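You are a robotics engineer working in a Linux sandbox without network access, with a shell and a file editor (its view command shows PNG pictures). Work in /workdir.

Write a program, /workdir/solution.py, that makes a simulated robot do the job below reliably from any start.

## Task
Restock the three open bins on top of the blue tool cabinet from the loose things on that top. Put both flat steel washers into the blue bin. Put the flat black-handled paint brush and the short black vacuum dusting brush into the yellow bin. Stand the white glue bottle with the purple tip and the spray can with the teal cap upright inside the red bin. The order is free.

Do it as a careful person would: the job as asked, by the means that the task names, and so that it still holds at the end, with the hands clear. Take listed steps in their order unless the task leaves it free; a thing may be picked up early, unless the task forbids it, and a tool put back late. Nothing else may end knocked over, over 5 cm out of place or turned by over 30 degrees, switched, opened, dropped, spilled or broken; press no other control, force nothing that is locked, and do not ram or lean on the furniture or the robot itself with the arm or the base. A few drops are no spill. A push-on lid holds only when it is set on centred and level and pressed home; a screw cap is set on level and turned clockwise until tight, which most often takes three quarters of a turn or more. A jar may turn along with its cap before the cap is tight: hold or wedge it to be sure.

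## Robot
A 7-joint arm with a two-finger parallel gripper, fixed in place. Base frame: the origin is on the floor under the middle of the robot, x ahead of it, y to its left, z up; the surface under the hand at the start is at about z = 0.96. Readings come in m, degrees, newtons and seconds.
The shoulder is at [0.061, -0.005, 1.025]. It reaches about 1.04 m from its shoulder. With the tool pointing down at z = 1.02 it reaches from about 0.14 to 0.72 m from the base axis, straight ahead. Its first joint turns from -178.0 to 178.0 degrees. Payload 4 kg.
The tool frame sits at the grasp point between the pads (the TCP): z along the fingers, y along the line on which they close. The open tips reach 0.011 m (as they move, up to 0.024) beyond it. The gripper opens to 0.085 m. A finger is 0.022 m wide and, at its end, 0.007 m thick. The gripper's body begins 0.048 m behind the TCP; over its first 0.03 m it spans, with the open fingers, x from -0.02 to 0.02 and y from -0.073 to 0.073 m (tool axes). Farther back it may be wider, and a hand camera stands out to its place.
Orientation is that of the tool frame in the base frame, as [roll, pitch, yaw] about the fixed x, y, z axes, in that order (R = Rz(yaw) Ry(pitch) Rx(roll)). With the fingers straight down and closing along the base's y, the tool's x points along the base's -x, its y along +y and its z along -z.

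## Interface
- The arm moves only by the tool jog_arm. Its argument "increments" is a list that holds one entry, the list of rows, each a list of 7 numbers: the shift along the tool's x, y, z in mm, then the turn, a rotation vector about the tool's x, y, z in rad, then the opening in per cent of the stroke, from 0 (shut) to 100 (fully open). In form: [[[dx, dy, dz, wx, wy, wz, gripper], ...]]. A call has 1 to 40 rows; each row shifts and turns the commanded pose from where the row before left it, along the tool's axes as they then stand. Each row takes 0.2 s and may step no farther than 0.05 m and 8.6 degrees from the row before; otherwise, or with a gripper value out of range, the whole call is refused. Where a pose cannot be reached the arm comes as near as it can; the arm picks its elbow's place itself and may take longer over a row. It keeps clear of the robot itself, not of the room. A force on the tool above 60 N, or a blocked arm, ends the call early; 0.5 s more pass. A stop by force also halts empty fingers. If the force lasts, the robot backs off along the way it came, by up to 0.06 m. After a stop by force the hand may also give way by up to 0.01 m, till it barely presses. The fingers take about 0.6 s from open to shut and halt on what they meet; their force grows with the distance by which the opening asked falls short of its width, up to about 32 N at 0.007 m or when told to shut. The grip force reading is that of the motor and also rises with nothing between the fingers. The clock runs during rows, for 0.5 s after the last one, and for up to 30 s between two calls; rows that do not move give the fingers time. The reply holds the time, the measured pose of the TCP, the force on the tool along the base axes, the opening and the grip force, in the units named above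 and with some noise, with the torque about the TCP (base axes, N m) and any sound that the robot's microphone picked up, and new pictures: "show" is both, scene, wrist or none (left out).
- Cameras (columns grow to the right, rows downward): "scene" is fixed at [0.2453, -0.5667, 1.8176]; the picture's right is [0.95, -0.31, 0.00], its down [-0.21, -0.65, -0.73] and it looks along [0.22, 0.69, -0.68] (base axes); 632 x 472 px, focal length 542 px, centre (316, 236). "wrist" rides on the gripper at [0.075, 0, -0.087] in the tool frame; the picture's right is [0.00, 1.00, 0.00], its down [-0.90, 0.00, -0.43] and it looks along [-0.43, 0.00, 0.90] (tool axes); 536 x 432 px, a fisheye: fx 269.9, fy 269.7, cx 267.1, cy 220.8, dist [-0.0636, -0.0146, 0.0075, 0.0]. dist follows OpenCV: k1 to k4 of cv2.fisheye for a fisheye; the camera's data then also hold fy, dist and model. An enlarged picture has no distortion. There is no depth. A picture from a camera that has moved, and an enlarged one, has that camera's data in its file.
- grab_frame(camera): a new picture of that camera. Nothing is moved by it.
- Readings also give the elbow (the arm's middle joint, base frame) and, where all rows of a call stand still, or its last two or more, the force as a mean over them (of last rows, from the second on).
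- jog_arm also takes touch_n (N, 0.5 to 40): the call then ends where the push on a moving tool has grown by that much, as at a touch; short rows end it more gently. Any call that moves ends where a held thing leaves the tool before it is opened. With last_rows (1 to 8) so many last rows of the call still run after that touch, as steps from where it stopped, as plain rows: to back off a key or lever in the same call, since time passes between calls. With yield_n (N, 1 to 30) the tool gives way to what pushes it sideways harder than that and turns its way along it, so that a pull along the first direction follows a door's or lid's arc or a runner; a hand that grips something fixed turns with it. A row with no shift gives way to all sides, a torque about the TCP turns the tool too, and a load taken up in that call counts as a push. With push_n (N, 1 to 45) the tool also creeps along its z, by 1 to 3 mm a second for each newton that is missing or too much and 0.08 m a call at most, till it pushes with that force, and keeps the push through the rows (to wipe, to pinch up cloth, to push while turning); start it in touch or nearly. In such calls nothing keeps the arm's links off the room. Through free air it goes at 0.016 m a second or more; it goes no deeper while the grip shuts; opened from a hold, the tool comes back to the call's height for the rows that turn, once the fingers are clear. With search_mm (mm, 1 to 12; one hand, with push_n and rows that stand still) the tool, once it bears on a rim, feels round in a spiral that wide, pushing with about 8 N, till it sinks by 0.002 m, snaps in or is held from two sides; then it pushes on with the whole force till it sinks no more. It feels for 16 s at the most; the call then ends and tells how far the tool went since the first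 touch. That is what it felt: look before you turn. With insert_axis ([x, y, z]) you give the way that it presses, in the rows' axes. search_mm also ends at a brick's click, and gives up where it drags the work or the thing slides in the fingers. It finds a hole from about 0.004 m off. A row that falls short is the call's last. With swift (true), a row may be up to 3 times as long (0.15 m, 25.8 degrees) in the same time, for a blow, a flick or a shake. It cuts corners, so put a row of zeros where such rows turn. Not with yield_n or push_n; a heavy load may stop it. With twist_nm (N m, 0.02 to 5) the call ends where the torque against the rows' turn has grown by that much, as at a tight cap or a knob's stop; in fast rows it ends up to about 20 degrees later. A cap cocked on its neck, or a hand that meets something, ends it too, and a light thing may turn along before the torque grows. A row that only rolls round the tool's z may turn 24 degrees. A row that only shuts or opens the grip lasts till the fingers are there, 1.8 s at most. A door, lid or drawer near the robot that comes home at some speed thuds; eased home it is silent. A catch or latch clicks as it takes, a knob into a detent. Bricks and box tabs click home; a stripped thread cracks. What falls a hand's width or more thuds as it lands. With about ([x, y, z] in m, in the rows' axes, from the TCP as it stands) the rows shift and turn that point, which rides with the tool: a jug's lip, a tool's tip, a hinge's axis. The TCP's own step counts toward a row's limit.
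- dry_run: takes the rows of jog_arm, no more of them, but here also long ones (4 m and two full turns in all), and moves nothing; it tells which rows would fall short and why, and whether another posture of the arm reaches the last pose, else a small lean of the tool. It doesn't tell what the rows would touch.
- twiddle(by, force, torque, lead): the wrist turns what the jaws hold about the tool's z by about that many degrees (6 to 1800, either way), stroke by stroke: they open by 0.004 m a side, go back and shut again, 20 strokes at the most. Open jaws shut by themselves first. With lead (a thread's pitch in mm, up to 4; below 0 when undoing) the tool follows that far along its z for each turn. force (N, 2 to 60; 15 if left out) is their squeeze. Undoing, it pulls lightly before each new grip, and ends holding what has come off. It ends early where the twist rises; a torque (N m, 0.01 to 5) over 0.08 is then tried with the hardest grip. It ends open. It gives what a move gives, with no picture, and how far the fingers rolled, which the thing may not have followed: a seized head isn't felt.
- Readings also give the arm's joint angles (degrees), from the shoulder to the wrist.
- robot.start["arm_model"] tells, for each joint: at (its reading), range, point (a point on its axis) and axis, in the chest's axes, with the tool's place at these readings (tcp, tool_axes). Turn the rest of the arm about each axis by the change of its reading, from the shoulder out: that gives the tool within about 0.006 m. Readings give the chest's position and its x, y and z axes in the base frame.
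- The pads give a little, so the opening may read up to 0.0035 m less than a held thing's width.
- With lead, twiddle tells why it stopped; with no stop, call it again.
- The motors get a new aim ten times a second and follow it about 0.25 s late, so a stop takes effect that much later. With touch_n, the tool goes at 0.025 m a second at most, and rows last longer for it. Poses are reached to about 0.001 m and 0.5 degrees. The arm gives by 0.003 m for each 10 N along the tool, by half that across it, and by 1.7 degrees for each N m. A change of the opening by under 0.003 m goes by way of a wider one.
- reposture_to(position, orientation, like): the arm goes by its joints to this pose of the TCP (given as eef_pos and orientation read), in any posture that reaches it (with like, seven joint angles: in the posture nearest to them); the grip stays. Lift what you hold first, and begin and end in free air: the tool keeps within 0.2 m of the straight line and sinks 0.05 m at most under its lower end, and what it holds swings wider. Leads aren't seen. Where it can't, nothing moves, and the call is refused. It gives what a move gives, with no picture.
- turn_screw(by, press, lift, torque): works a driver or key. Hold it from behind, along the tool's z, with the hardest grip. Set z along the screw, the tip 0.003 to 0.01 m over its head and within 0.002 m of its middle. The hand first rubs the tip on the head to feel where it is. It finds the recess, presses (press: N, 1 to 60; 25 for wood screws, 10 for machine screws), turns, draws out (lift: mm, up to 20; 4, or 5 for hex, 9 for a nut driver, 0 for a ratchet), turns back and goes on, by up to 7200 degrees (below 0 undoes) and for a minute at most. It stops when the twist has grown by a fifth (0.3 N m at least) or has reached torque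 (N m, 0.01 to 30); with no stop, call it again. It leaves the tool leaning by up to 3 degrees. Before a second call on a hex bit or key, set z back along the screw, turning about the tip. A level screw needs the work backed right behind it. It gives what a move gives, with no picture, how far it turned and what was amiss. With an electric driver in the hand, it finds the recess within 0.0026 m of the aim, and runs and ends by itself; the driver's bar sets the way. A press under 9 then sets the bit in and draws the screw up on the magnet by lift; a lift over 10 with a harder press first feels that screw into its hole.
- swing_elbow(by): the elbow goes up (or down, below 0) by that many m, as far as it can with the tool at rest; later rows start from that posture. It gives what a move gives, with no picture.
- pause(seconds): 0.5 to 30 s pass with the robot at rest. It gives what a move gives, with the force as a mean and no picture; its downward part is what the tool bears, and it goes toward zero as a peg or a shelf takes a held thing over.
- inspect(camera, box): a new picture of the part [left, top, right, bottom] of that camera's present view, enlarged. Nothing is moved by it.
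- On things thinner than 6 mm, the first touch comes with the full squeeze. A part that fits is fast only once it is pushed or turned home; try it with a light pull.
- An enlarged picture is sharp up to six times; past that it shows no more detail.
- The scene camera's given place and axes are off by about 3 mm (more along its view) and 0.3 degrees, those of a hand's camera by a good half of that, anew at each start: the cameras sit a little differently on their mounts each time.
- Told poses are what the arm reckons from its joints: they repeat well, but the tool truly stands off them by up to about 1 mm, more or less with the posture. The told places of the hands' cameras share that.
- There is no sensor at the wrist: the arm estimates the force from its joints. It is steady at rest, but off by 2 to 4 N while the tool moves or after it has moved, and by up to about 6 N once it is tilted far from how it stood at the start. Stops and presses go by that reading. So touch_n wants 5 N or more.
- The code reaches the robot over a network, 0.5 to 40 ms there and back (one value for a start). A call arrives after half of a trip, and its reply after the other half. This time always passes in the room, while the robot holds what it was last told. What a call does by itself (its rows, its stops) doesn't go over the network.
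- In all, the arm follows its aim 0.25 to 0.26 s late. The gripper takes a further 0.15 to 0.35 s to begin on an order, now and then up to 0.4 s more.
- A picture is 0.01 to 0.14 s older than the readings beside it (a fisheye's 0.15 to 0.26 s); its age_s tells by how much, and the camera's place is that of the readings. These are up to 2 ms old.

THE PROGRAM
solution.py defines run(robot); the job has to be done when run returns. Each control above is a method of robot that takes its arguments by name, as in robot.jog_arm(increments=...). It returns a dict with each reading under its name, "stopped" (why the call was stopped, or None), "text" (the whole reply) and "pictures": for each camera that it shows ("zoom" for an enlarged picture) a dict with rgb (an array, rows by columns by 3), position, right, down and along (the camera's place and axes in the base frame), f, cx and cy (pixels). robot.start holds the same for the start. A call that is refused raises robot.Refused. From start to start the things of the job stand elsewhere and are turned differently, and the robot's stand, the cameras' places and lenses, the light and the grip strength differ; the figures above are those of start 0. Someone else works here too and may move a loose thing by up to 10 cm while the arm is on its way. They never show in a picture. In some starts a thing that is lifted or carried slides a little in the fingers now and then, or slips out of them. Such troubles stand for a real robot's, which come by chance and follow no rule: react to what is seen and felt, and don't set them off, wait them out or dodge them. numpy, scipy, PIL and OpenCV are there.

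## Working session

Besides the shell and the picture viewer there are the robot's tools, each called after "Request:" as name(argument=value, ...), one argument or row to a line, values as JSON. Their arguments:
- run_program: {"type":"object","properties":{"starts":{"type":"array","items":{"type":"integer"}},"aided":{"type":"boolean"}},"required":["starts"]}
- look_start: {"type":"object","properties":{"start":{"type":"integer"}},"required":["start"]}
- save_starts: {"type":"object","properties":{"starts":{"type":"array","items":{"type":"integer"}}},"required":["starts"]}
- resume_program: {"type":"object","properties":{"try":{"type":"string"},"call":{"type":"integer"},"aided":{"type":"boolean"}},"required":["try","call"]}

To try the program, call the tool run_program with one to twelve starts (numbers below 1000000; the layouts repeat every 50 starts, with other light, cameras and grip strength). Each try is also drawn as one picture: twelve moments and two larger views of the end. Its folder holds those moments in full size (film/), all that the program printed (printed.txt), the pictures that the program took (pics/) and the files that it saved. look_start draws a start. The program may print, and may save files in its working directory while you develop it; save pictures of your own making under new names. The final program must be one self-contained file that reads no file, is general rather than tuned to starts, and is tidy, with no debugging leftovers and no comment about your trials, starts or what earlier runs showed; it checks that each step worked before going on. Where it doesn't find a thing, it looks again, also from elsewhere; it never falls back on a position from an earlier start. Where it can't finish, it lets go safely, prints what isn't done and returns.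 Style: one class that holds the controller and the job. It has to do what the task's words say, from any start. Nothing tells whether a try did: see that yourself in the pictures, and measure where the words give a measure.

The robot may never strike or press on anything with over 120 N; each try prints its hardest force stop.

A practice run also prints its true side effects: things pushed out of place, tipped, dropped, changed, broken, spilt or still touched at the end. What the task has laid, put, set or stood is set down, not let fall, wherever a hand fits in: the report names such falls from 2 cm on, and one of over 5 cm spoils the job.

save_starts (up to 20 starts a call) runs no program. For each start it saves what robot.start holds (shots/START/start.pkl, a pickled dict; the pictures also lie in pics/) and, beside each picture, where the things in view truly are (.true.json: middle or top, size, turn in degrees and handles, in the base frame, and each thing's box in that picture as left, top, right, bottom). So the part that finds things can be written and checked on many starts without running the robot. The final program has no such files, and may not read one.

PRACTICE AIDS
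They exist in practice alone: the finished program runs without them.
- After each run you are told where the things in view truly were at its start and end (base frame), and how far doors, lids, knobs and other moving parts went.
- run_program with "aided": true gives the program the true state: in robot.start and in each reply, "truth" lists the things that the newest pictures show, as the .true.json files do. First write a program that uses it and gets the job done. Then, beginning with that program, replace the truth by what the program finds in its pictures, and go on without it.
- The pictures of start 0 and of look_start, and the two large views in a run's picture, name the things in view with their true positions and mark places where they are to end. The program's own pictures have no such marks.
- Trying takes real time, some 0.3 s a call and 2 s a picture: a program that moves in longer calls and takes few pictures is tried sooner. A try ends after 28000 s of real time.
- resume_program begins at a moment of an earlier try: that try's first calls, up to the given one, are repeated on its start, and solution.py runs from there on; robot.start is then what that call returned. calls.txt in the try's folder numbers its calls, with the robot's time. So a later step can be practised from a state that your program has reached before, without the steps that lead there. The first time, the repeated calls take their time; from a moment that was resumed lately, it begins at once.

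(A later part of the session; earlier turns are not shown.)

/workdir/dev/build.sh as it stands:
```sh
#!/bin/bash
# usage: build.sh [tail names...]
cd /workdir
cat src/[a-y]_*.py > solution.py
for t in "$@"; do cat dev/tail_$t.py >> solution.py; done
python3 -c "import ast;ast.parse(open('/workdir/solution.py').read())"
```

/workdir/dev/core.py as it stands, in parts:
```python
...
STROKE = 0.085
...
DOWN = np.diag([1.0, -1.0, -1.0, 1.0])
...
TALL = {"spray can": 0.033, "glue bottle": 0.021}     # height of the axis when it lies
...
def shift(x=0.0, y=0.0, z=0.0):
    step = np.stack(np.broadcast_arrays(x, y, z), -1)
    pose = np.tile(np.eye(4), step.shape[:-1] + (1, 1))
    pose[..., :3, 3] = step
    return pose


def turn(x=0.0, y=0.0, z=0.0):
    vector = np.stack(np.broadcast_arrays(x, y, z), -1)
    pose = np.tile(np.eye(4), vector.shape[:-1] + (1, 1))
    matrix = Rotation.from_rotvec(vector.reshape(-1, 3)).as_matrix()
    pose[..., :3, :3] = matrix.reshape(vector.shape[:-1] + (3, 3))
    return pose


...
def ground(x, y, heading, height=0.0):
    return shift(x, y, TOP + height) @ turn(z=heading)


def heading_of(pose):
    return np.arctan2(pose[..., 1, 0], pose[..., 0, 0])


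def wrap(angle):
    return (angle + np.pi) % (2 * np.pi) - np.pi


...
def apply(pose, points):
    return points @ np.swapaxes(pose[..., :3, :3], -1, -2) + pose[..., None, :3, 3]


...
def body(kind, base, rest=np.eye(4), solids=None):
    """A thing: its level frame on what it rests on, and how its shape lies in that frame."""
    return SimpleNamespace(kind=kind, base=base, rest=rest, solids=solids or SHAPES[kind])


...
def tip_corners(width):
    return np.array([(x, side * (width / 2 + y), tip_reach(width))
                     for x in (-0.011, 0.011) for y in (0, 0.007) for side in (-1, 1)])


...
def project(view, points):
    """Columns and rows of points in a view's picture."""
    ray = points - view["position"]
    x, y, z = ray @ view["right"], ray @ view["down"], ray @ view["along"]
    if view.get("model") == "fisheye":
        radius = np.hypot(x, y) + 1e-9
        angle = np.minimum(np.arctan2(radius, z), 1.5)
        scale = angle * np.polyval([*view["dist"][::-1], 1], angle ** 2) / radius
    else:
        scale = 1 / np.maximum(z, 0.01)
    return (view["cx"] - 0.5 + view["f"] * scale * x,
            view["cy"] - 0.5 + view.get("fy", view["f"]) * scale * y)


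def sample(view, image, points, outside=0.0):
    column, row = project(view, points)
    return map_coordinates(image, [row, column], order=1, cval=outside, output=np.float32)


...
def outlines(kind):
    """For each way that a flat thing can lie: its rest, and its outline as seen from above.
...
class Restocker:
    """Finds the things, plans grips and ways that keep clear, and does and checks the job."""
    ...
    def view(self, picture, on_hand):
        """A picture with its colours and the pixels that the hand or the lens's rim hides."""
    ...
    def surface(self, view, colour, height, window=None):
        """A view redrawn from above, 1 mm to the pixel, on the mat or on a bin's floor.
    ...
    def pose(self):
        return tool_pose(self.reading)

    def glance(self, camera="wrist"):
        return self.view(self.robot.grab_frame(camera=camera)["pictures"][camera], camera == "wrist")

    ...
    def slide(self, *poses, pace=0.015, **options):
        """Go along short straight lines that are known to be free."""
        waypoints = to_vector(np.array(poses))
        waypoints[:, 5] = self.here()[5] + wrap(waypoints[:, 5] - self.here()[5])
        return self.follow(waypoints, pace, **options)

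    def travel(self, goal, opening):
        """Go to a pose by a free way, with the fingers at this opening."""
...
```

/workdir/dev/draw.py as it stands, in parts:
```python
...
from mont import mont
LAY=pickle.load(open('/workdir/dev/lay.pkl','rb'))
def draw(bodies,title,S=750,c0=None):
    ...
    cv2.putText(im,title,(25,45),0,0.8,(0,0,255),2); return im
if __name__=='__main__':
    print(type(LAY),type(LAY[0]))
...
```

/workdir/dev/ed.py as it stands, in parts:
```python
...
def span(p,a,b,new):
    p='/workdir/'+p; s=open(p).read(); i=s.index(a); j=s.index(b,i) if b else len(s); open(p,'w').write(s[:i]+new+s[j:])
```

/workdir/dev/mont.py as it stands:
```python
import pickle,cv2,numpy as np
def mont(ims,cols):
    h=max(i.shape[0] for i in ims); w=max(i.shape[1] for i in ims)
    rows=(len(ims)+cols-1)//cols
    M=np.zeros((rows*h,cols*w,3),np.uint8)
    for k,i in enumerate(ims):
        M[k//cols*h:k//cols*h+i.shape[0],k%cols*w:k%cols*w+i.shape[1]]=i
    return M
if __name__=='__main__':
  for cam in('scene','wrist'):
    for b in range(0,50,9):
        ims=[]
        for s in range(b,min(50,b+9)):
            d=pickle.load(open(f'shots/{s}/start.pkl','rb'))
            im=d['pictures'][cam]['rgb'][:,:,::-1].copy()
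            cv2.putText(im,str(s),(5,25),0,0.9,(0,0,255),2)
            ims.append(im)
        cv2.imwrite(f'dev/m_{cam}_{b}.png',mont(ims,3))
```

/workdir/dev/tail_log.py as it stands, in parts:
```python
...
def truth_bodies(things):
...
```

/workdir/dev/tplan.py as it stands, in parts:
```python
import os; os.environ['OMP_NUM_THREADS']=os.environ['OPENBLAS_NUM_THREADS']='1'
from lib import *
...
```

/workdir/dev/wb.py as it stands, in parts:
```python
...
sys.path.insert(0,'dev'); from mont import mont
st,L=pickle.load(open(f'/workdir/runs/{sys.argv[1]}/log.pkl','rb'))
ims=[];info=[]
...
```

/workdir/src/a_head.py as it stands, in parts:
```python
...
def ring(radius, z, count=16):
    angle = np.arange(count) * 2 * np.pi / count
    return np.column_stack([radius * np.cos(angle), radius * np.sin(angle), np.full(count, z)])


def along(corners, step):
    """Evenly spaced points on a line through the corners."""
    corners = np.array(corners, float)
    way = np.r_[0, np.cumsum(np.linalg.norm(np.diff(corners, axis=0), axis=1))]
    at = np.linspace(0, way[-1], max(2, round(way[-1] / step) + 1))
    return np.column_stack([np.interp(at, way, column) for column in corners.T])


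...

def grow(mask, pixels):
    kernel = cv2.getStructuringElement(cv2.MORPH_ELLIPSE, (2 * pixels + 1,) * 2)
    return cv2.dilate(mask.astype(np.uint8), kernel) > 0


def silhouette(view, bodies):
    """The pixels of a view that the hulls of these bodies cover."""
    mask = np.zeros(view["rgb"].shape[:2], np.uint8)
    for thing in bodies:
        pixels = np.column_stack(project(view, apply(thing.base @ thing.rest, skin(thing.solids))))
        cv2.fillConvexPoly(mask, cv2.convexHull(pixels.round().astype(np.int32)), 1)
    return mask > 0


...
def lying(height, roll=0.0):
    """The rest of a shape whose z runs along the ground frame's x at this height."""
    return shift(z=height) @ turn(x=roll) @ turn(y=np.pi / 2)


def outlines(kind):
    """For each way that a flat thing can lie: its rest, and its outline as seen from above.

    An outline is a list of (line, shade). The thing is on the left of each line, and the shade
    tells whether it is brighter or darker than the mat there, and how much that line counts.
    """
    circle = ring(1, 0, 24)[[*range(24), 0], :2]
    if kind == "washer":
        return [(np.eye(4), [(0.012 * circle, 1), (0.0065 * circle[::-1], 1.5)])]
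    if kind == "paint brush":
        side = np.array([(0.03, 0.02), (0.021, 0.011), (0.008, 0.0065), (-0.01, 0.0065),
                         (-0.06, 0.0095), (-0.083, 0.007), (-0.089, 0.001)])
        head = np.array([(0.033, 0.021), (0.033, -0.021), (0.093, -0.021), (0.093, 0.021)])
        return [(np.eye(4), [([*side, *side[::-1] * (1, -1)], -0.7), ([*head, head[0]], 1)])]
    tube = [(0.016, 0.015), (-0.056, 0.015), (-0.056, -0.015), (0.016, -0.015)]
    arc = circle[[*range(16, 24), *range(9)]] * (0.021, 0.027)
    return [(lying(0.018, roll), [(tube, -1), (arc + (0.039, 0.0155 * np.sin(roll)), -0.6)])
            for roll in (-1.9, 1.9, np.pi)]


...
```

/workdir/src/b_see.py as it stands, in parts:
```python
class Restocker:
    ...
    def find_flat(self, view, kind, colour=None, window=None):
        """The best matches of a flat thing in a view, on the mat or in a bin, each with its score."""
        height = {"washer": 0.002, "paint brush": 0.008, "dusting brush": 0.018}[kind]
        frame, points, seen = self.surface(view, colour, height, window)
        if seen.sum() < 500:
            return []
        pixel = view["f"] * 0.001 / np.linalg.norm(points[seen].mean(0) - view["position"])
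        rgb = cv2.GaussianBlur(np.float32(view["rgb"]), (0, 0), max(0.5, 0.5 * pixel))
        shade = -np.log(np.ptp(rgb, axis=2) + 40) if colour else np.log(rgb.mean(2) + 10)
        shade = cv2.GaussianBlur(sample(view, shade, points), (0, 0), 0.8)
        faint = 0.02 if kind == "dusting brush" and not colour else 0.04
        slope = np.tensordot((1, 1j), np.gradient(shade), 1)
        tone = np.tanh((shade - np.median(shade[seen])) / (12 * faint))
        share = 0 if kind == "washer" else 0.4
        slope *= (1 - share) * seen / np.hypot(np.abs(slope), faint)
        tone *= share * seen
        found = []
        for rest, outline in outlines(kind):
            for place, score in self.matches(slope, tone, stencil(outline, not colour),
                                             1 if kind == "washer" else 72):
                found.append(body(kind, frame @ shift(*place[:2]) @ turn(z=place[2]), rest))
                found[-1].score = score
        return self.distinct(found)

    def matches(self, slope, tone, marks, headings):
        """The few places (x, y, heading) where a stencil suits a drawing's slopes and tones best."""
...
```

View /workdir/dev/v.png

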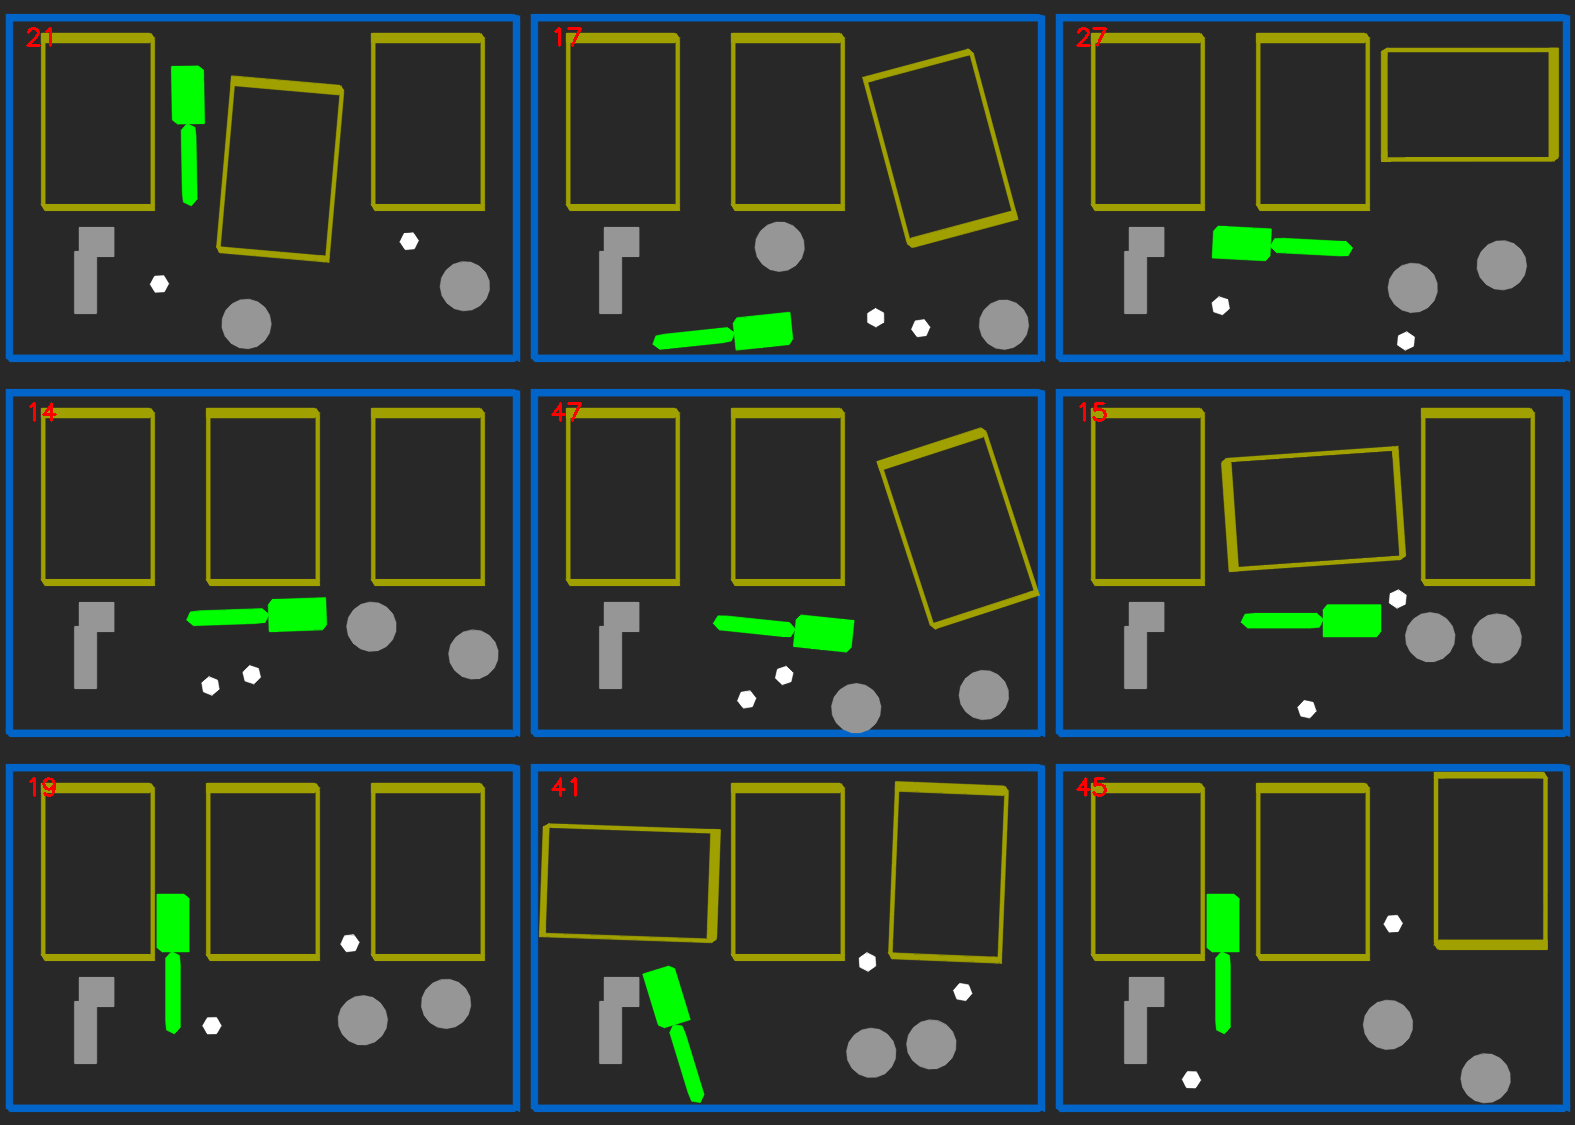

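```bash
cd /workdir && cat > dev/tail_drag.py <<'EOF'
class Dev(Logged):
    def T(s,k):
        return min([b for b in truth_bodies(s.robot.truth) if b.kind==k],key=lambda b:np.linalg.norm(b.base[:2,3]-s.pose[:2,3]))
    def run(s):
        s.travel(ground(0.48, 0, 0, 0.34) @ turn(y=-0.44) @ DOWN, STROKE); s.glance('scene')
        s.travel(ground(0.445,0.074, 0, 0.25) @ DOWN, 0.0)
        for k,h,ats in (('washer',0.0025,(0,)),('paint brush',0.011,(0.02,-0.06))):
          for at in ats:
            for pitch,roll in ((0,0),(0.3,0),(0,0.25)):
              line=f'{k} at {at} p{pitch} r{roll}: '
              for d in ((-0.03,0),(0.03,0))+(((0,0.02),(0,-0.02)) if at>=0 else ()):
                b=s.T(k); p=apply(b.base,np.array([[at,0,0]]))[0]
                R=turn(y=-pitch)@turn(x=-roll)@DOWN; C=apply(R,tip_corners(0)); low=C[C[:,2]<C[:,2].min()+1e-4].mean(0)
                goal=shift(*(p-low+(0,0,h)))@R
                s.slide(shift(z=0.02)@goal,shift(z=0.004)@goal)
                s.slide(shift(z=-0.006)@goal,pace=0.001,touch_n=6); s.slide(shift(z=-0.001)@s.aim); f=s.reading['force'][2]
                s.slide(shift(*d)@s.aim,pace=0.004); s.slide(shift(z=0.025)@s.aim)
                a=s.T(k); line+=f"{(1000*(a.base[:2,3]-b.base[:2,3])).round()} {np.degrees(wrap(heading_of(a.base)-heading_of(b.base))):.0f} F{f} "
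              print(line)
        for pitch,roll in ((0,0),(0.3,0),(0,0.25),(0.3,0.25)):
              line=f'push p{pitch} r{roll}: '
              for d in np.array(((-1,0,0),(1,0,0),(0,-1,0),(0,1,0))):
                s.slide(ground(0.445,0.074,0,0.05)@DOWN); b=s.T('washer'); p=b.base[:3,3]
                R=turn(y=-pitch)@turn(x=-roll)@DOWN; C=apply(R,tip_corners(0)); low=C[C[:,2]<C[:,2].min()+1e-4].mean(0)
                lead=((C[C[:,2]<C[:,2].min()+1e-4]-low)@d).max()
                goal=shift(*(p-low-d*(0.018+lead)))@R
                s.slide(shift(z=0.02)@goal,shift(z=0.004)@goal)
                s.slide(shift(z=-0.006)@goal,pace=0.001,touch_n=6); s.slide(shift(z=-0.0005)@s.aim)
                s.slide(shift(*d*0.026)@s.aim,pace=0.004); s.slide(shift(z=0.025)@s.aim)
                a=s.T('washer'); line+=f"{(1000*(a.base[:2,3]-b.base[:2,3])).round()} "
              print(line)
EOF
dev/build.sh log drag
```

```text
(no output)
```

Request:
run_program(
  starts=[7],
  aided=true,
)

```text
start 7: the program ran to its end; ended at 454 s after 249 calls; force stops 0; side effects: none; picture: runs/018_start7/film.png
truly, at the start (base frame, m): washer middle [0.456, -0.007, 0.961], turned 87.0 degrees; parts bin middle [0.707, 0.03, 1.022], turned -90.0 degrees; washer middle [0.445, 0.074, 0.961], turned -116.0 degrees; black-handled paint brush middle [0.487, 0.139, 0.966], turned 90.0 degrees; parts bin middle [0.707, 0.25, 1.022], turned -90.0 degrees; black dusting brush attachment middle [0.508, 0.252, 0.979], turned -87.0 degrees; glue bottle middle [0.432, -0.076, 1.047], turned -164.0 degrees; contact cleaner can middle [0.455, -0.194, 1.041], turned -163.0 degrees
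truly, at the end (base frame, m): washer middle [0.456, -0.007, 0.961], turned 87.0 degrees; parts bin middle [0.707, 0.03, 1.022], turned -90.0 degrees; washer middle [0.408, 0.054, 0.961], turned -77.0 degrees; black-handled paint brush middle [0.512, 0.137, 0.966], turned 90.0 degrees; parts bin middle [0.709, 0.25, 1.022], turned -90.0 degrees; black dusting brush attachment middle [0.508, 0.252, 0.979], turned -87.0 degrees; glue bottle middle [0.432, -0.076, 1.047], turned -164.0 degrees; contact cleaner can middle [0.455, -0.194, 1.041], turned -163.0 degrees; top tool cabinet drawer middle [0.508, 0.03, 0.841], slid to 0.0 (shut 0.0, open 0.375); lid middle [0.455, -0.194, 1.113], turned -163.0 degrees; parts bin middle [0.65, -0.155, 1.022], turned 95.0 degrees
truly, parts that move: top tool cabinet drawer slides from 0 (shut) to 375 (open) mm: 0 at the start, 0 to 0 on the way, 0 at the end; second tool cabinet drawer slides from 0 (shut) to 375 (open) mm: 0 at the start, 0 to 0 on the way, 0 at the end; third tool cabinet drawer slides from 0 (shut) to 375 (open) mm: 0 at the start, 0 to 0 on the way, 0 at the end
washer at 0 p0 r0: [-16.   0.] 0 F4.1 [15.  0.] 0 F3.1 [ 0. 12.] 0 F3.1 [  0. -10.] 0 F3.4 
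washer at 0 p0.3 r0: [-29.   0.] 2 F3.2 [30.  1.] 0 F2.0 [ 0. 20.] 0 F3.7 [  0. -20.] 6 F3.2 
washer at 0 p0 r0.25: [-17.   0.] -1 F1.6 [23. -1.] 0 F4.2 [ 0. 13.] 1 F2.9 [  1. -13.] 0 F2.9 
paint brush at 0.02 p0 r0: [-1.  0.] 0 F3.0 [29.  0.] 0 F1.9 [ 0. 19.] 0 F3.2 [ -1. -19.] 0 F2.5 
paint brush at 0.02 p0.3 r0: [-30.   0.] 0 F3.3 [29. -1.] 0 F2.8 [-1. 19.] 0 F1.8 [  0. -20.] 0 F3.4 
paint brush at 0.02 p0 r0.25: [-28.   0.] 0 F3.1 [18.  0.] 0 F4.1 [ 0. 20.] 0 F2.3 [  0. -19.] 0 F3.9 
paint brush at -0.06 p0 r0: [-18.  -1.] 0 F3.0 [29.  0.] 0 F3.3 
paint brush at -0.06 p0.3 r0: [-29.   1.] 0 F2.3 [28. -1.] 0 F3.4 
paint brush at -0.06 p0 r0.25: [-28.   0.] 0 F2.3 [28.  0.] 0 F1.4 
push p0 r0: [-21.   0.] [0. 0.] [  0. -22.] [ 0. 17.] 
push p0.3 r0: [-22.   0.] [0. 0.] [  0. -21.] [ 0. 17.] 
push p0 r0.25: [0. 1.] [0. 0.] [  1. -26.] [ 0. 18.] 
push p0.3 r0.25: [-1.  1.] [0. 0.] [ -1. -27.] [ 0. 20.]
```

```bash
cd /workdir && cat > dev/zs.py <<'EOF'
import sys,glob,pickle,cv2,numpy as np
sys.path.insert(0,'/workdir/dev'); from mont import mont
# zs.py runglob scale cols idx...   (zoom pictures by index)
ims=[]
for d in sorted(glob.glob('/workdir/runs/'+sys.argv[1])):
    Z=sorted(glob.glob(d+'/pics/*zoom.png')); sc=float(sys.argv[2])
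    for i in sys.argv[4:]:
        im=cv2.imread(Z[int(i)]); ims.append(cv2.resize(im,None,fx=sc,fy=sc,interpolation=cv2.INTER_AREA))
cv2.imwrite('/workdir/dev/v.png',mont(ims,int(sys.argv[3])))
EOF
python3 dev/zs.py '012_start[1357]' 0.42 7 11 12 13 14 15 17 -1
```

```text
(no output)
```

View /workdir/dev/v.png

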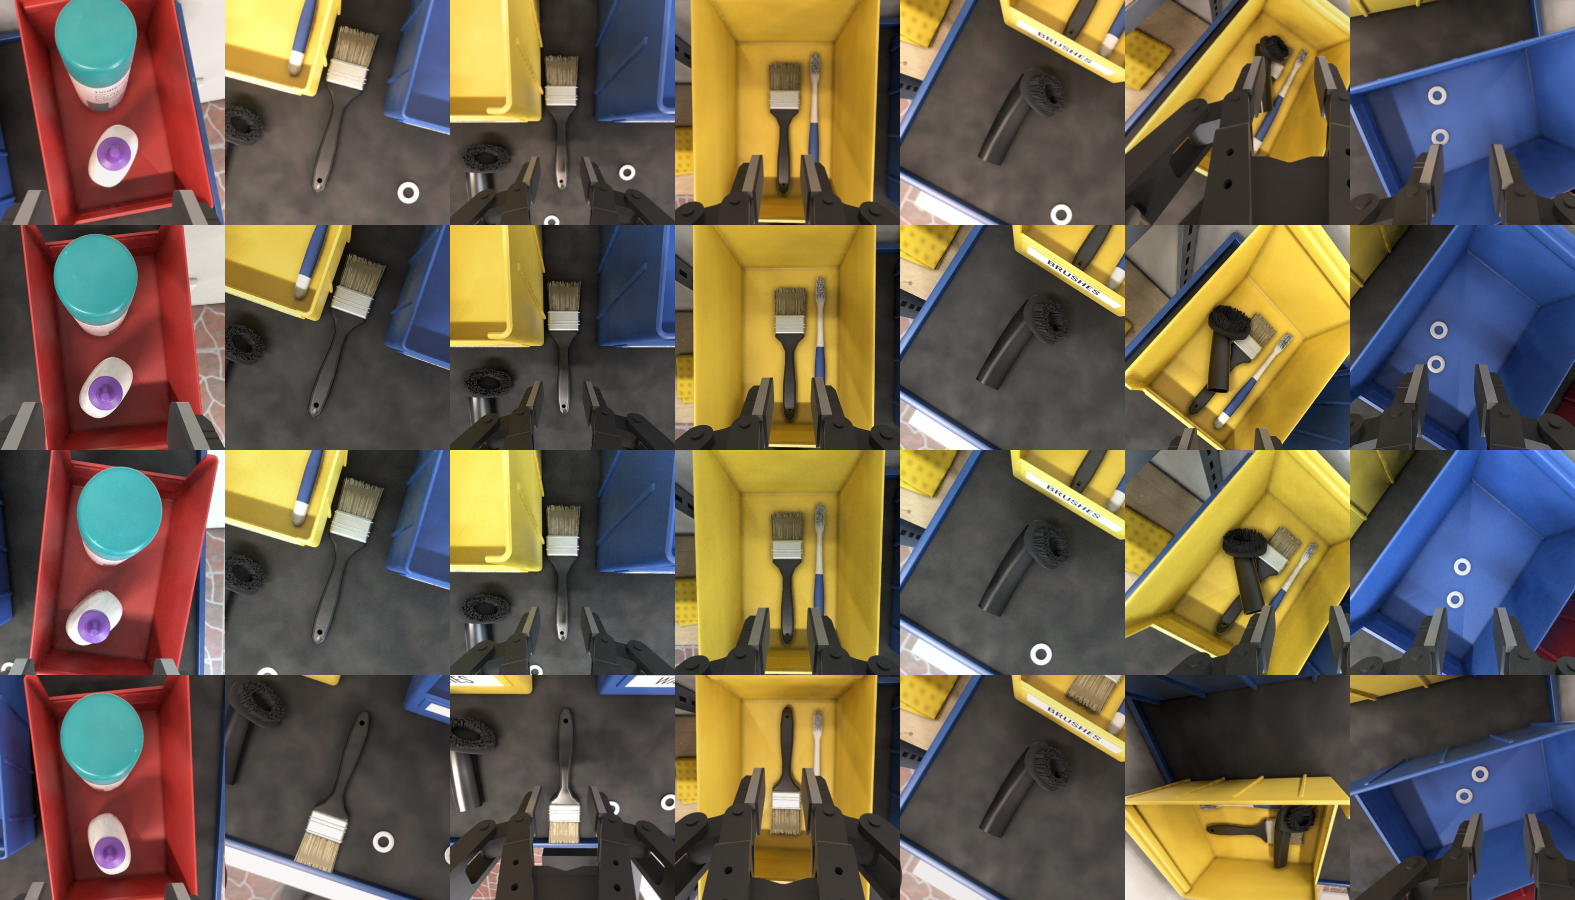

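```bash
cd /workdir && cat > dev/replay.py <<'EOF'
import os; os.environ['OMP_NUM_THREADS']=os.environ['OPENBLAS_NUM_THREADS']='1'
from lib import *
LAY=pickle.load(open('/workdir/dev/lay.pkl','rb'))
def replay(d):
    """yields (call no, R, view, truth bodies, raw truth) with R holding true bins and tall things"""
    st,L=pickle.load(open(d+'/log.pkl','rb')); s=int(d.split('start')[-1])%50
    R=Restocker(types.SimpleNamespace(start=st)); cab,bins,things=LAY[s]
    R.cabinet=body('cabinet',cab.base); R.bins={c:body('bin',b.base) for c,b in bins.items()}; tall={t.kind:body(t.kind,t.base) for t in things if t.kind in TALL}
    for i,(n,k,r) in enumerate(L,1):
        if 'eef_pos' in r: R.reading=r
        if n in('grab_frame','inspect'):
            T=truth_bodies(r['truth']); tall.update({t.kind:t for t in T if t.kind in TALL}); R.loose=list(tall.values())
            v=R.view(list(r['pictures'].values())[0],k['camera']=='wrist'); v['zoom']=n=='inspect'
            yield i,R,v,T,r['truth']
def runs(pats): return sorted(sum((glob.glob('/workdir/runs/'+p) for p in pats),[]))
def onmat(raw,word): return [t for t in raw if word in t['name'] and t['centre'][2]<{'paint':0.9675,'dusting':0.981,'washer':0.9625}[word]]
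EOF
cat > dev/avg.py <<'EOF'
from replay import *
from mont import mont
x,y=np.mgrid[-0.105:0.11:0.00025,-0.05:0.05:0.00025]; out=[]
A={k:[] for k in('paint brush','dusting brush')}
for d in runs(['012_*','008_*']):
    for i,R,v,T,raw in replay(d):
        for k,h in (('paint brush',0.008),('dusting brush',0.018)):
            if not v['zoom'] or not onmat(raw,k.split()[0]): continue
            b=[t for t in T if t.kind==k][0]
            if np.linalg.norm(b.base[:2,3]-v['position'][:2])>0.03: continue
            P=apply(b.base,np.stack([x,y,0*x+h],-1)); g=sample(v,np.log(np.float32(v['rgb']).mean(2)+10),P,np.nan); A[k].append(g-np.nanmedian(g))
for k in A:
    print(k,len(A[k])); m=np.nanmedian(A[k],0).T[::-1]; im=cv2.cvtColor(np.uint8(128+127*np.tanh(np.nan_to_num(m)*1.6)),cv2.COLOR_GRAY2BGR); im2=im.copy()
    for line,sh in outlines(k)[0][1]:
        p=np.array(line); cv2.polylines(im2,[np.int32(np.column_stack([(p[:,0]+0.105),(0.05-p[:,1])])*4000)],False,(0,0,255) if sh<0 else (0,255,0),1)
    for t in range(-100,110,10): cv2.line(im2,((t+105)*4,0),((t+105)*4,12),(0,255,255)); cv2.putText(im2,str(t),((t+105)*4-12,25),0,0.35,(0,255,255))
    out+=[im,im2]
cv2.imwrite('/workdir/dev/v.png',mont(out,2))
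EOF
cd dev && python3 avg.py 2>&1 | grep -v Warn
```

```text
paint brush 14
dusting brush 24
```

View /workdir/dev/v.png

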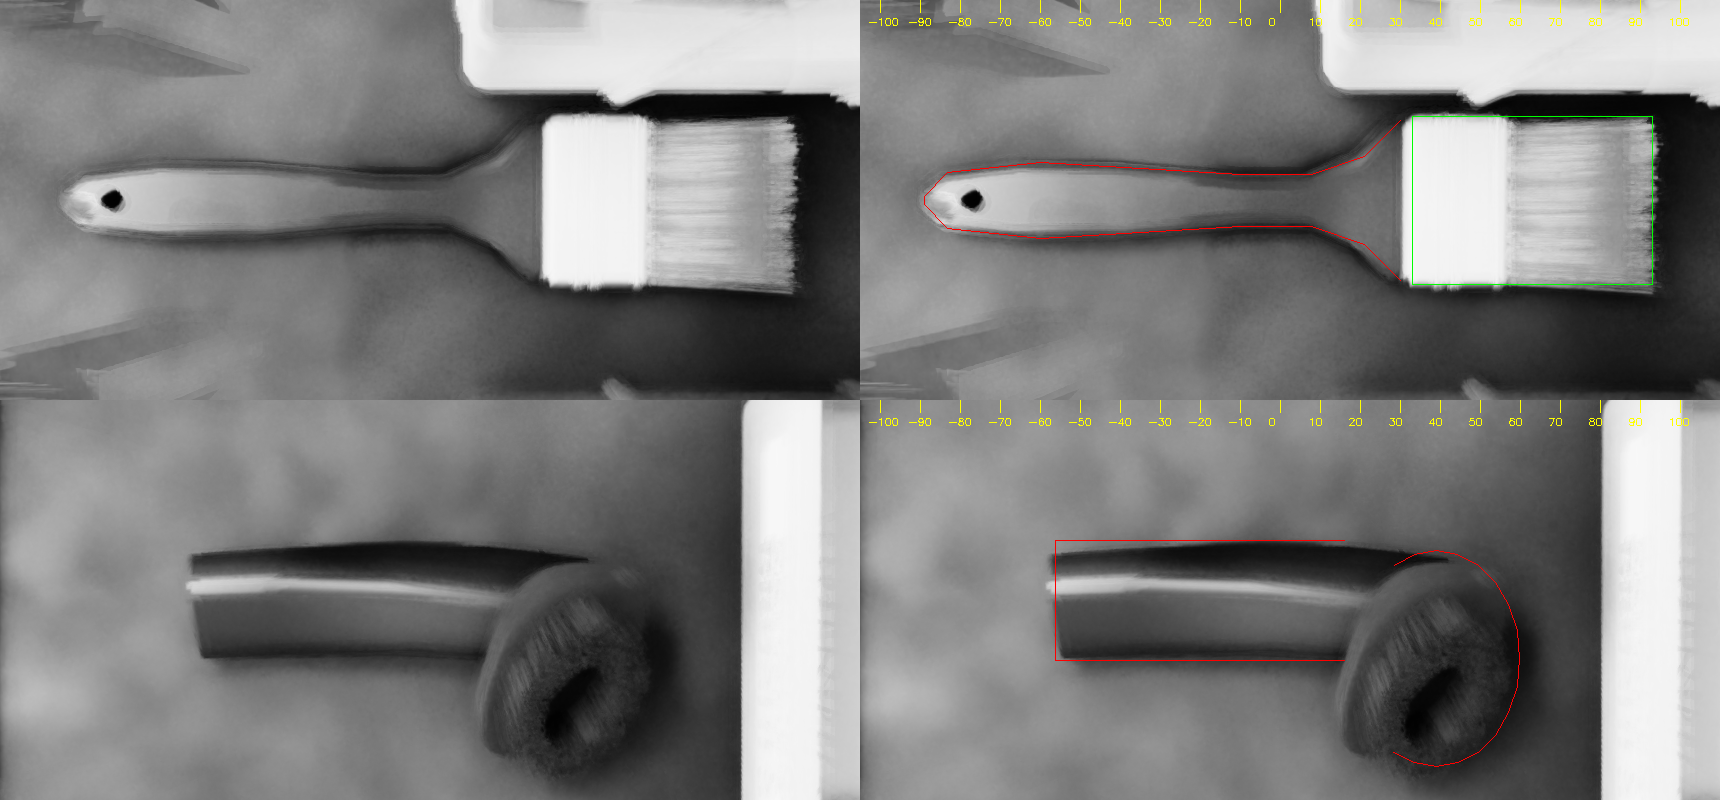

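```bash
cd /workdir && python3 - <<'EOF'
import sys; sys.path.insert(0,'dev'); from ed import *
span('src/a_head.py','def outlines(kind):',None,'''def outlines(kind, on_mat):
    """For each way that a flat thing can lie: its rest, and its outline as seen from above.

    An outline is a list of (line, shade). The thing is on the left of each line, and the shade
    tells how much brighter it is there. In a bin it is not brightness but greyness that counts.
    """
    circle = ring(1, 0, 24)[[*range(24), 0], :2]
    if kind == "washer":
        return [(np.eye(4), [(0.012 * circle, 1), (0.0065 * circle[::-1], 1.5)])]
    if kind == "paint brush":
        side = np.array([(0.029, 0.02), (0.021, 0.012), (0.008, 0.0065), (-0.01, 0.0065),
                         (-0.06, 0.009), (-0.083, 0.0065)])
        inner, edge, outer = ([*half, *half[::-1] * (1, -1)]
                              for half in (side + (0, by) for by in (-0.002, 0, 0.0015)))
        ferrule = [(0.057, -0.021), (0.057, 0.021), (0.0305, 0.021), (0.0305, -0.021), (0.057, -0.021)]
        bristles = [(0.057, -0.021), (0.092, -0.022), (0.092, 0.022), (0.057, 0.021)]
        return [(np.eye(4), [(outer, -0.4), (inner, 0.4), (ferrule, 1), (bristles, 0.7)] if on_mat
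                 else [([*edge, *bristles, edge[0]], 1)])]
    tube = [(0.016, 0.0145), (-0.055, 0.0135), (-0.055, -0.0135), (0.016, -0.0145)]
    arc = circle[[*range(16, 24), *range(9)]] * (0.021, 0.027)
    dark = -1 if on_mat else 1
    return [(lying(0.018, roll), [(tube, dark), (arc + (0.039, 0.0155 * np.sin(roll)), 0.6 * dark)])
            for roll in (-1.9, 1.9, np.pi)]


def stencil(outline):
    """An outline as weighted points, x + iy: on its edge with their normals, and inside it."""
    grid = np.mgrid[-0.09:0.1:0.004, -0.046:0.05:0.004].reshape(2, -1).T
    edge, normals, tones = [], [], np.zeros(len(grid))
    for line, shade in outline:
        inside = [cv2.pointPolygonTest(np.float32(line), point, True) > 0.001 for point in grid]
        line = along(line, 0.002) @ (1, 1j)
        edge += [*(line[1:] + line[:-1]) / 2]
        normals += [*1j * np.diff(line) * shade]
        tones[inside] += shade * np.sign((line[:-1].conj() @ line[1:]).imag)
    return SimpleNamespace(edge=np.array(edge), normals=normals / np.abs(normals).sum(),
                           fill=grid[tones != 0] @ (1, 1j),
                           tones=tones[tones != 0] / np.abs(tones).sum())


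''')
sub('src/b_see.py','''        for rest, outline in outlines(kind):
            for place, score in self.matches(slope, tone, stencil(outline, not colour),
''','''        for rest, outline in outlines(kind, not colour):
            for place, score in self.matches(slope, tone, stencil(outline),
''')
EOF
cat > dev/tf.py <<'EOF'
from replay import *
KINDS=[k for k in('paint brush','dusting brush','washer') if k[0] in sys.argv[1]]
def one(d):
    out={k:[] for k in KINDS}
    for i,R,v,T,raw in replay(d):
        if not v['zoom']: continue
        for k in KINDS:
            C=[t for t in truth_bodies(onmat(raw,k.split()[0]))]
            if not C: continue
            b=min(C,key=lambda b:np.linalg.norm(b.base[:2,3]-v['position'][:2])); off=np.linalg.norm(b.base[:2,3]-v['position'][:2])
            if i>20 and off>0.1: continue
            F=R.find_flat(v,k,None,None if i<=20 else (b.base,0.16))
            good=[f for f in F if any(np.linalg.norm(f.base[:2,3]-c.base[:2,3])<0.02 and (k=='washer' or abs(wrap(heading_of(f.base)-heading_of(c.base)))<0.3) for c in C)]
            bad=[f for f in F if not any(f is g for g in good)]
            out[k].append(('' if i<=20 else '*')+(f'{100*good[0].score:.0f}'+err(good[0],T) if good else '-')+(f'/{100*bad[0].score:.0f}' if bad else ''))
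    return d.split('/')[-1],out
if __name__=='__main__':
    from multiprocessing import Pool
    O=Pool(2).map(one,runs(sys.argv[2:]))
    for k in KINDS:
        print(k)
        for n,o in O: print(' ',n,*o[k])
EOF
cd dev && time python3 tf.py pdw '012_*' '008_*'
```

```text
paint brush
  008_start0 -/26 -/25 49(-3,-1,-1)/29 67(-1,-1,-1)/48 -/26 *38(-3,0,-0)/21 *65(-3,0,0)/39 *58(-2,1,-0)/42
  012_start1 -/18 -/24 40(1,-1,-1)/26 69(0,-1,-1)/51 -/29 *65(1,-1,-1)/41 *56(1,-1,-1)/44
  012_start2 -/21 -/26 49(-1,-2,-0)/30 74(-1,-2,-1)/53 -/24 *70(-1,-1,-1)/44 *58(-1,-1,0)/43
  012_start3 -/24 -/29 49(-0,1,-0)/29 68(-1,1,-0)/46 -/25 *65(-1,1,-0)/37 *56(1,0,-0)/39
  012_start5 -/18 -/23 44(1,-1,-1)/30 69(2,-2,-1)/54 -/27 *68(1,-2,-0)/45 *59(3,-2,-1)/47
  012_start6 32(-2,-2,-1)/25 73(-2,-2,-0)/53 43(-2,-2,-0)/30 -/31 -/23 *70(-2,-2,-0)/45 *56(-1,-2,-1)/42
  012_start7 -/21 -/28 42(5,-1,-1)/28 78(1,-1,-1) 75(1,1,-0) *81(2,-1,-1) *63(3,-0,-1)
dusting brush
  008_start0 -/56 -/38 -/52 76(-1,-13,-4)/56 72(-1,-1,2)/64 *-/23 *74(-1,-1,2)/57 *67(-4,1,2)/64
  012_start1 -/44 -/50 -/56 81(-0,-11,-1)/57 68(7,-0,2)/61 *-/28 *73(4,0,1)/57 *64(6,0,1)/58
  012_start2 -/45 -/51 -/54 79(1,-15,-4)/57 74(1,-1,2)/61 *-/27 *76(1,-1,2)/53
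  012_start3 -/52 -/54 -/53 79(-2,-10,-1)/58 73(-1,-0,1)/63 *-/25 *75(2,0,1)/59 *65(5,-12,-9)/50
  012_start5 -/56 -/51 -/56 75(-1,-11,-1)/56 65(7,-1,2)/56 *-/26 *72(6,-1,1)/54 *-/62
  012_start6 72(-1,-3,0)/61 78(3,-13,-3)/56 -/56 -/49 -/56 *77(1,-2,2)/59 *64(-2,-1,-0)/55
  012_start7 -/48 -/51 -/52 79(3,-12,-2)/56 71(3,-1,1)/61 *-/25 *75(5,0,1)/57
washer
  008_start0 88(-3,1)/23 -/20 81(-4,2)/33 98(-2,-0)/53 99(-2,-0)/39 *-/26 *29(-4,1)/18 *-/16 *99(-3,-1)/34 *99(-3,2) *99(-3,1) *99(-2,-1) *98(-3,0)
  012_start1 91(0,1)/21 99(0,1)/21 99(0,0)/36 99(-0,-1)/36 99(-1,-0)/38 *99(0,-0) *99(1,-0) *99(0,0) *99(-0,0) *99(0,1)/17 *98(1,1)/17 *99(1,1) *99(0,0)
  012_start2 60(-1,-2)/21 99(-1,-1)/35 99(-1,-0)/35 76(-2,1)/40 -/39 *99(-1,-1)/19 *99(-1,-0) *99(-1,-0) *99(-1,-1)/16
  012_start3 99(-1,2) 99(-1,1) 99(-1,1)/32 99(-2,0)/39 -/36 *99(-1,1)/20 *99(-0,1)/22 *99(-1,2) *99(-1,1)/19 *99(-1,2) *99(-0,1) *99(-1,2) *-/7 *99(-2,1)/21 *99(-1,1)/15 *99(-1,1)
  012_start5 -/23 99(-0,-0)/37 99(-0,-2)/37 98(-1,-0)/45 99(-1,-2)/39 *99(0,-0)/33 *99(-0,1)/34 *99(0,-1) *99(-1,-0) *99(-0,-1) *99(-0,0)
  012_start6 87(-3,-1)/40 99(-2,-1)/38 99(-2,-1)/33 99(-2,-0)/43 -/22 *99(-2,-2)/17 *99(-2,-1)/17 *99(-3,-1) *99(-2,-1) *99(-3,-1) *- *99(-3,-1) *99(-2,-1) *99(-2,-1) *- *99(-2,-1) *99(-2,-1) *99(-2,-1) *99(-2,-1) *99(-2,-1)
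  012_start7 -/27 99(1,-1)/29 99(1,-1)/34 99(1,-0)/36 99(0,1)/40 *99(1,-1)/21 *99(2,-1) *99(1,-0)/40 *99(2,-1)/17 *99(1,-1)/19 *99(2,-0)/17 *99(1,-1)
real	0m35.466s
user	1m0.681s
sys	0m4.355s
```

```bash
cd /workdir && python3 dev/zs.py '012_start[3567]' 0.5 6 3 4 16
```

```text
(no output)
```

View /workdir/dev/v.png

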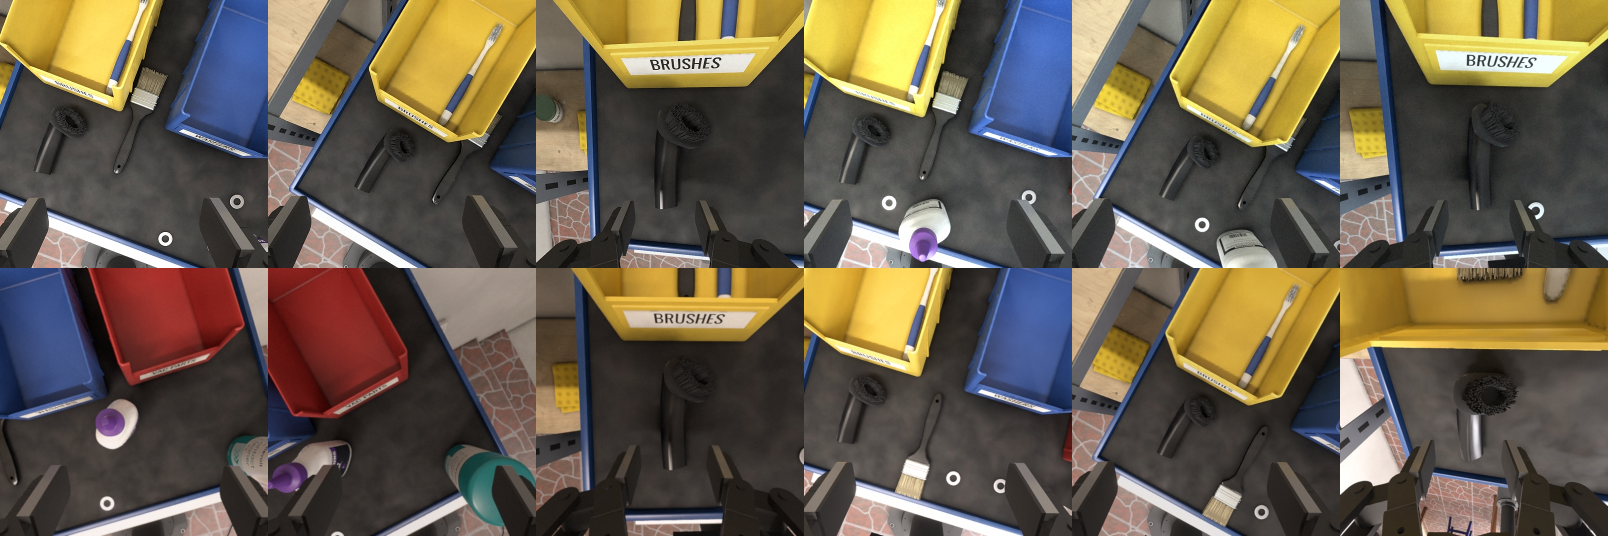

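```bash
cd /workdir && cat > dev/feat.py <<'EOF'
from replay import *
from mont import mont
ims=[]
for d in runs(['012_start[567]']):
    for i,R,v,T,raw in replay(d):
        C=truth_bodies(onmat(raw,'dusting'))
        if not v['zoom'] or not C or np.linalg.norm(C[0].base[:2,3]-v['position'][:2])>0.14 or 20<i<80: continue
        frame,points,seen=R.surface(v,None,0.018,(C[0].base,0.09))
        pixel = v["f"] * 0.001 / np.linalg.norm(points[seen].mean(0) - v["position"])
        rgb = cv2.GaussianBlur(np.float32(v["rgb"]), (0, 0), max(0.5, 0.5 * pixel))
        sh=cv2.GaussianBlur(sample(v,np.log(rgb.mean(2)+10),points),(0,0),0.8)
        bp=sh-cv2.GaussianBlur(sh,(0,0),2.0)
        g=np.hypot(*np.gradient(sh)); g2=np.hypot(*np.gradient(bp)); print(i,np.median(g[seen]).round(4),np.median(g2[seen]).round(4))
        ims.append(cv2.cvtColor(np.uint8(np.vstack([128+127*np.tanh(2*(sh-np.median(sh[seen]))),255*g/np.hypot(g,0.02),255*g2/np.hypot(g2,0.015)])),cv2.COLOR_GRAY2BGR))
cv2.imwrite('/workdir/dev/v.png',mont(ims[:10],10))
EOF
cd dev && python3 feat.py | tr '\n' ';'
```

```text
15 0.0125 0.0075;18 0.0131 0.0077;84 0.0108 0.0056;88 0.0146 0.0083;6 0.0118 0.0061;9 0.0109 0.0057;84 0.0102 0.0044;88 0.013 0.0058;15 0.0098 0.0039;18 0.0101 0.004;84 0.0095 0.0033;88 0.0124 0.0047;
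```

View /workdir/dev/v.png

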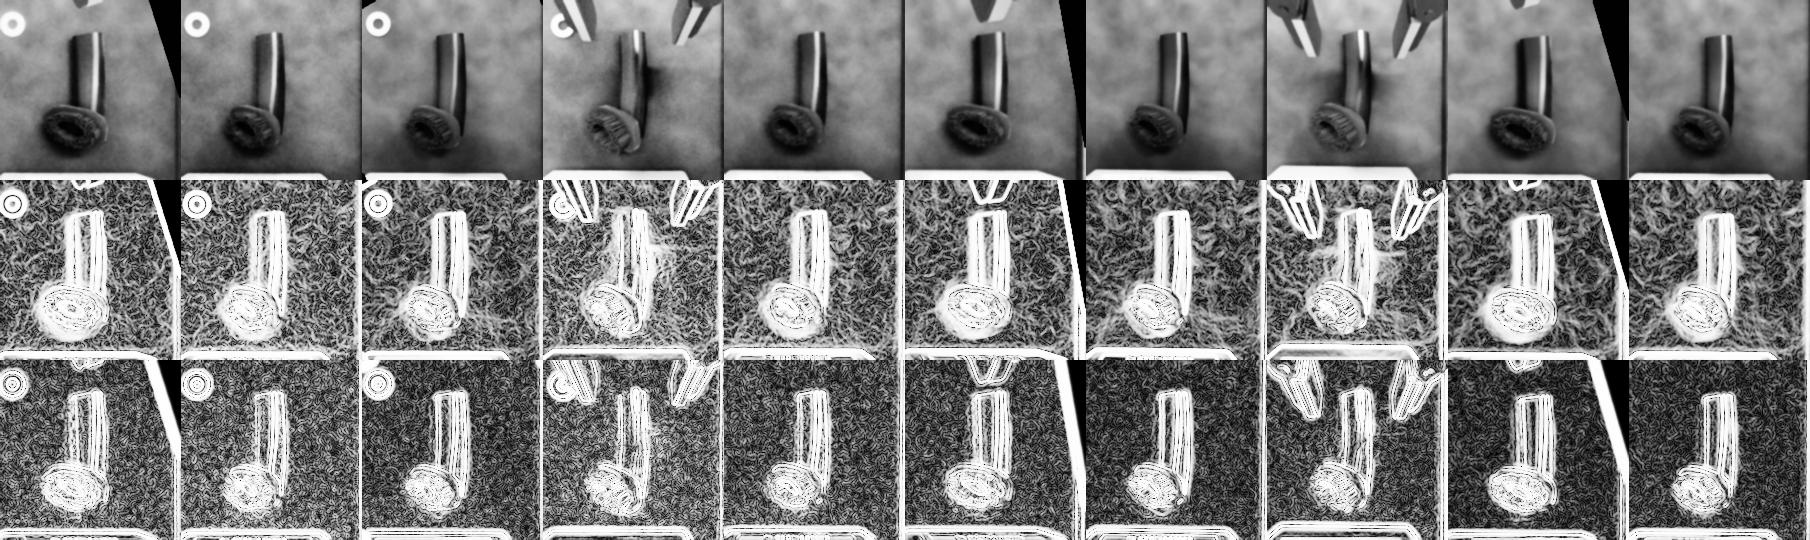

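```bash
cd /workdir && python3 - <<'EOF'
import sys; sys.path.insert(0,'dev'); from ed import *
span('src/b_see.py','        faint = 0.02 if','        found = []','''        if kind == "dusting brush" and not colour:      # black on black: its fine detail gives it away
            detail = np.hypot(*np.gradient(shade - cv2.GaussianBlur(shade, (0, 0), 2)))
            detail = 1 - np.exp(-(detail / (4 * np.median(detail[seen]))) ** 2)
            shade = 0.5 * cv2.morphologyEx(shade - 2 * detail, cv2.MORPH_OPEN, disc(3))
            shade = cv2.GaussianBlur(cv2.dilate(shade, disc(1)), (0, 0), 1.5)
        slope = np.tensordot((1, 1j), np.gradient(shade), 1)
        tone = np.tanh(2 * (shade - np.median(shade[seen])))
        share = 0 if kind == "washer" else 0.4
        slope *= (1 - share) * seen / np.hypot(np.abs(slope), 0.04)
        tone *= share * seen
''')
span('src/a_head.py','def grow(mask','def silhouette','''def disc(radius):
    return cv2.getStructuringElement(cv2.MORPH_ELLIPSE, (2 * radius + 1,) * 2)


def grow(mask, pixels):
    return cv2.dilate(mask.astype(np.uint8), disc(pixels)) > 0


''')
sub('dev/tf.py',"(f'/{100*bad[0].score:.0f}' if bad else '')","(f'/{100*bad[0].score:.0f}'+('o' if np.linalg.norm(bad[0].base[:2,3]-b.base[:2,3])<0.06 else '') if bad else '')")
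EOF
cd dev && time python3 tf.py d '012_*' '008_*'
```

```text
dusting brush
  008_start0 -/39 -/30 -/68 74(-3,-3,1)/62 87(-3,-1,1)/66 *-/26o *90(-4,-1,1)/57o *92(-6,2,2)/64o
  012_start1 -/32 -/36 -/69 67(-1,-8,2)/69 86(-1,-0,1)/66 *-/25o *89(-1,0,1)/59o *81(-2,0,1)/58o
  012_start2 -/34 -/45 -/71 68(-1,-14,-7)/70 88(-1,-2,2)/70 *-/28o *90(-1,-1,0)/58o
  012_start3 -/32 -/35 -/59 74(-3,-1,1)/64 87(-2,1,2)/61 *-/25 *88(-3,0,1)/57o *78(-3,-0,-0)/56o
  012_start5 -/34 -/44 -/59 70(-1,-3,1)/60 78(-1,-2,1)/46o *-/23 *87(-1,-1,1)/56o *74(-3,-1,1)/55o
  012_start6 86(-2,-2,2)/55o 69(-0,-4,1)/61 -/62 -/42 -/39 *90(-2,-2,1)/57o *83(-4,-1,1)/61o
  012_start7 -/32 -/49 -/67 70(2,-3,1)/68 86(1,-0,1)/62 *-/28 *88(1,0,1)/55o
real	0m32.163s
user	0m53.654s
sys	0m3.687s
```

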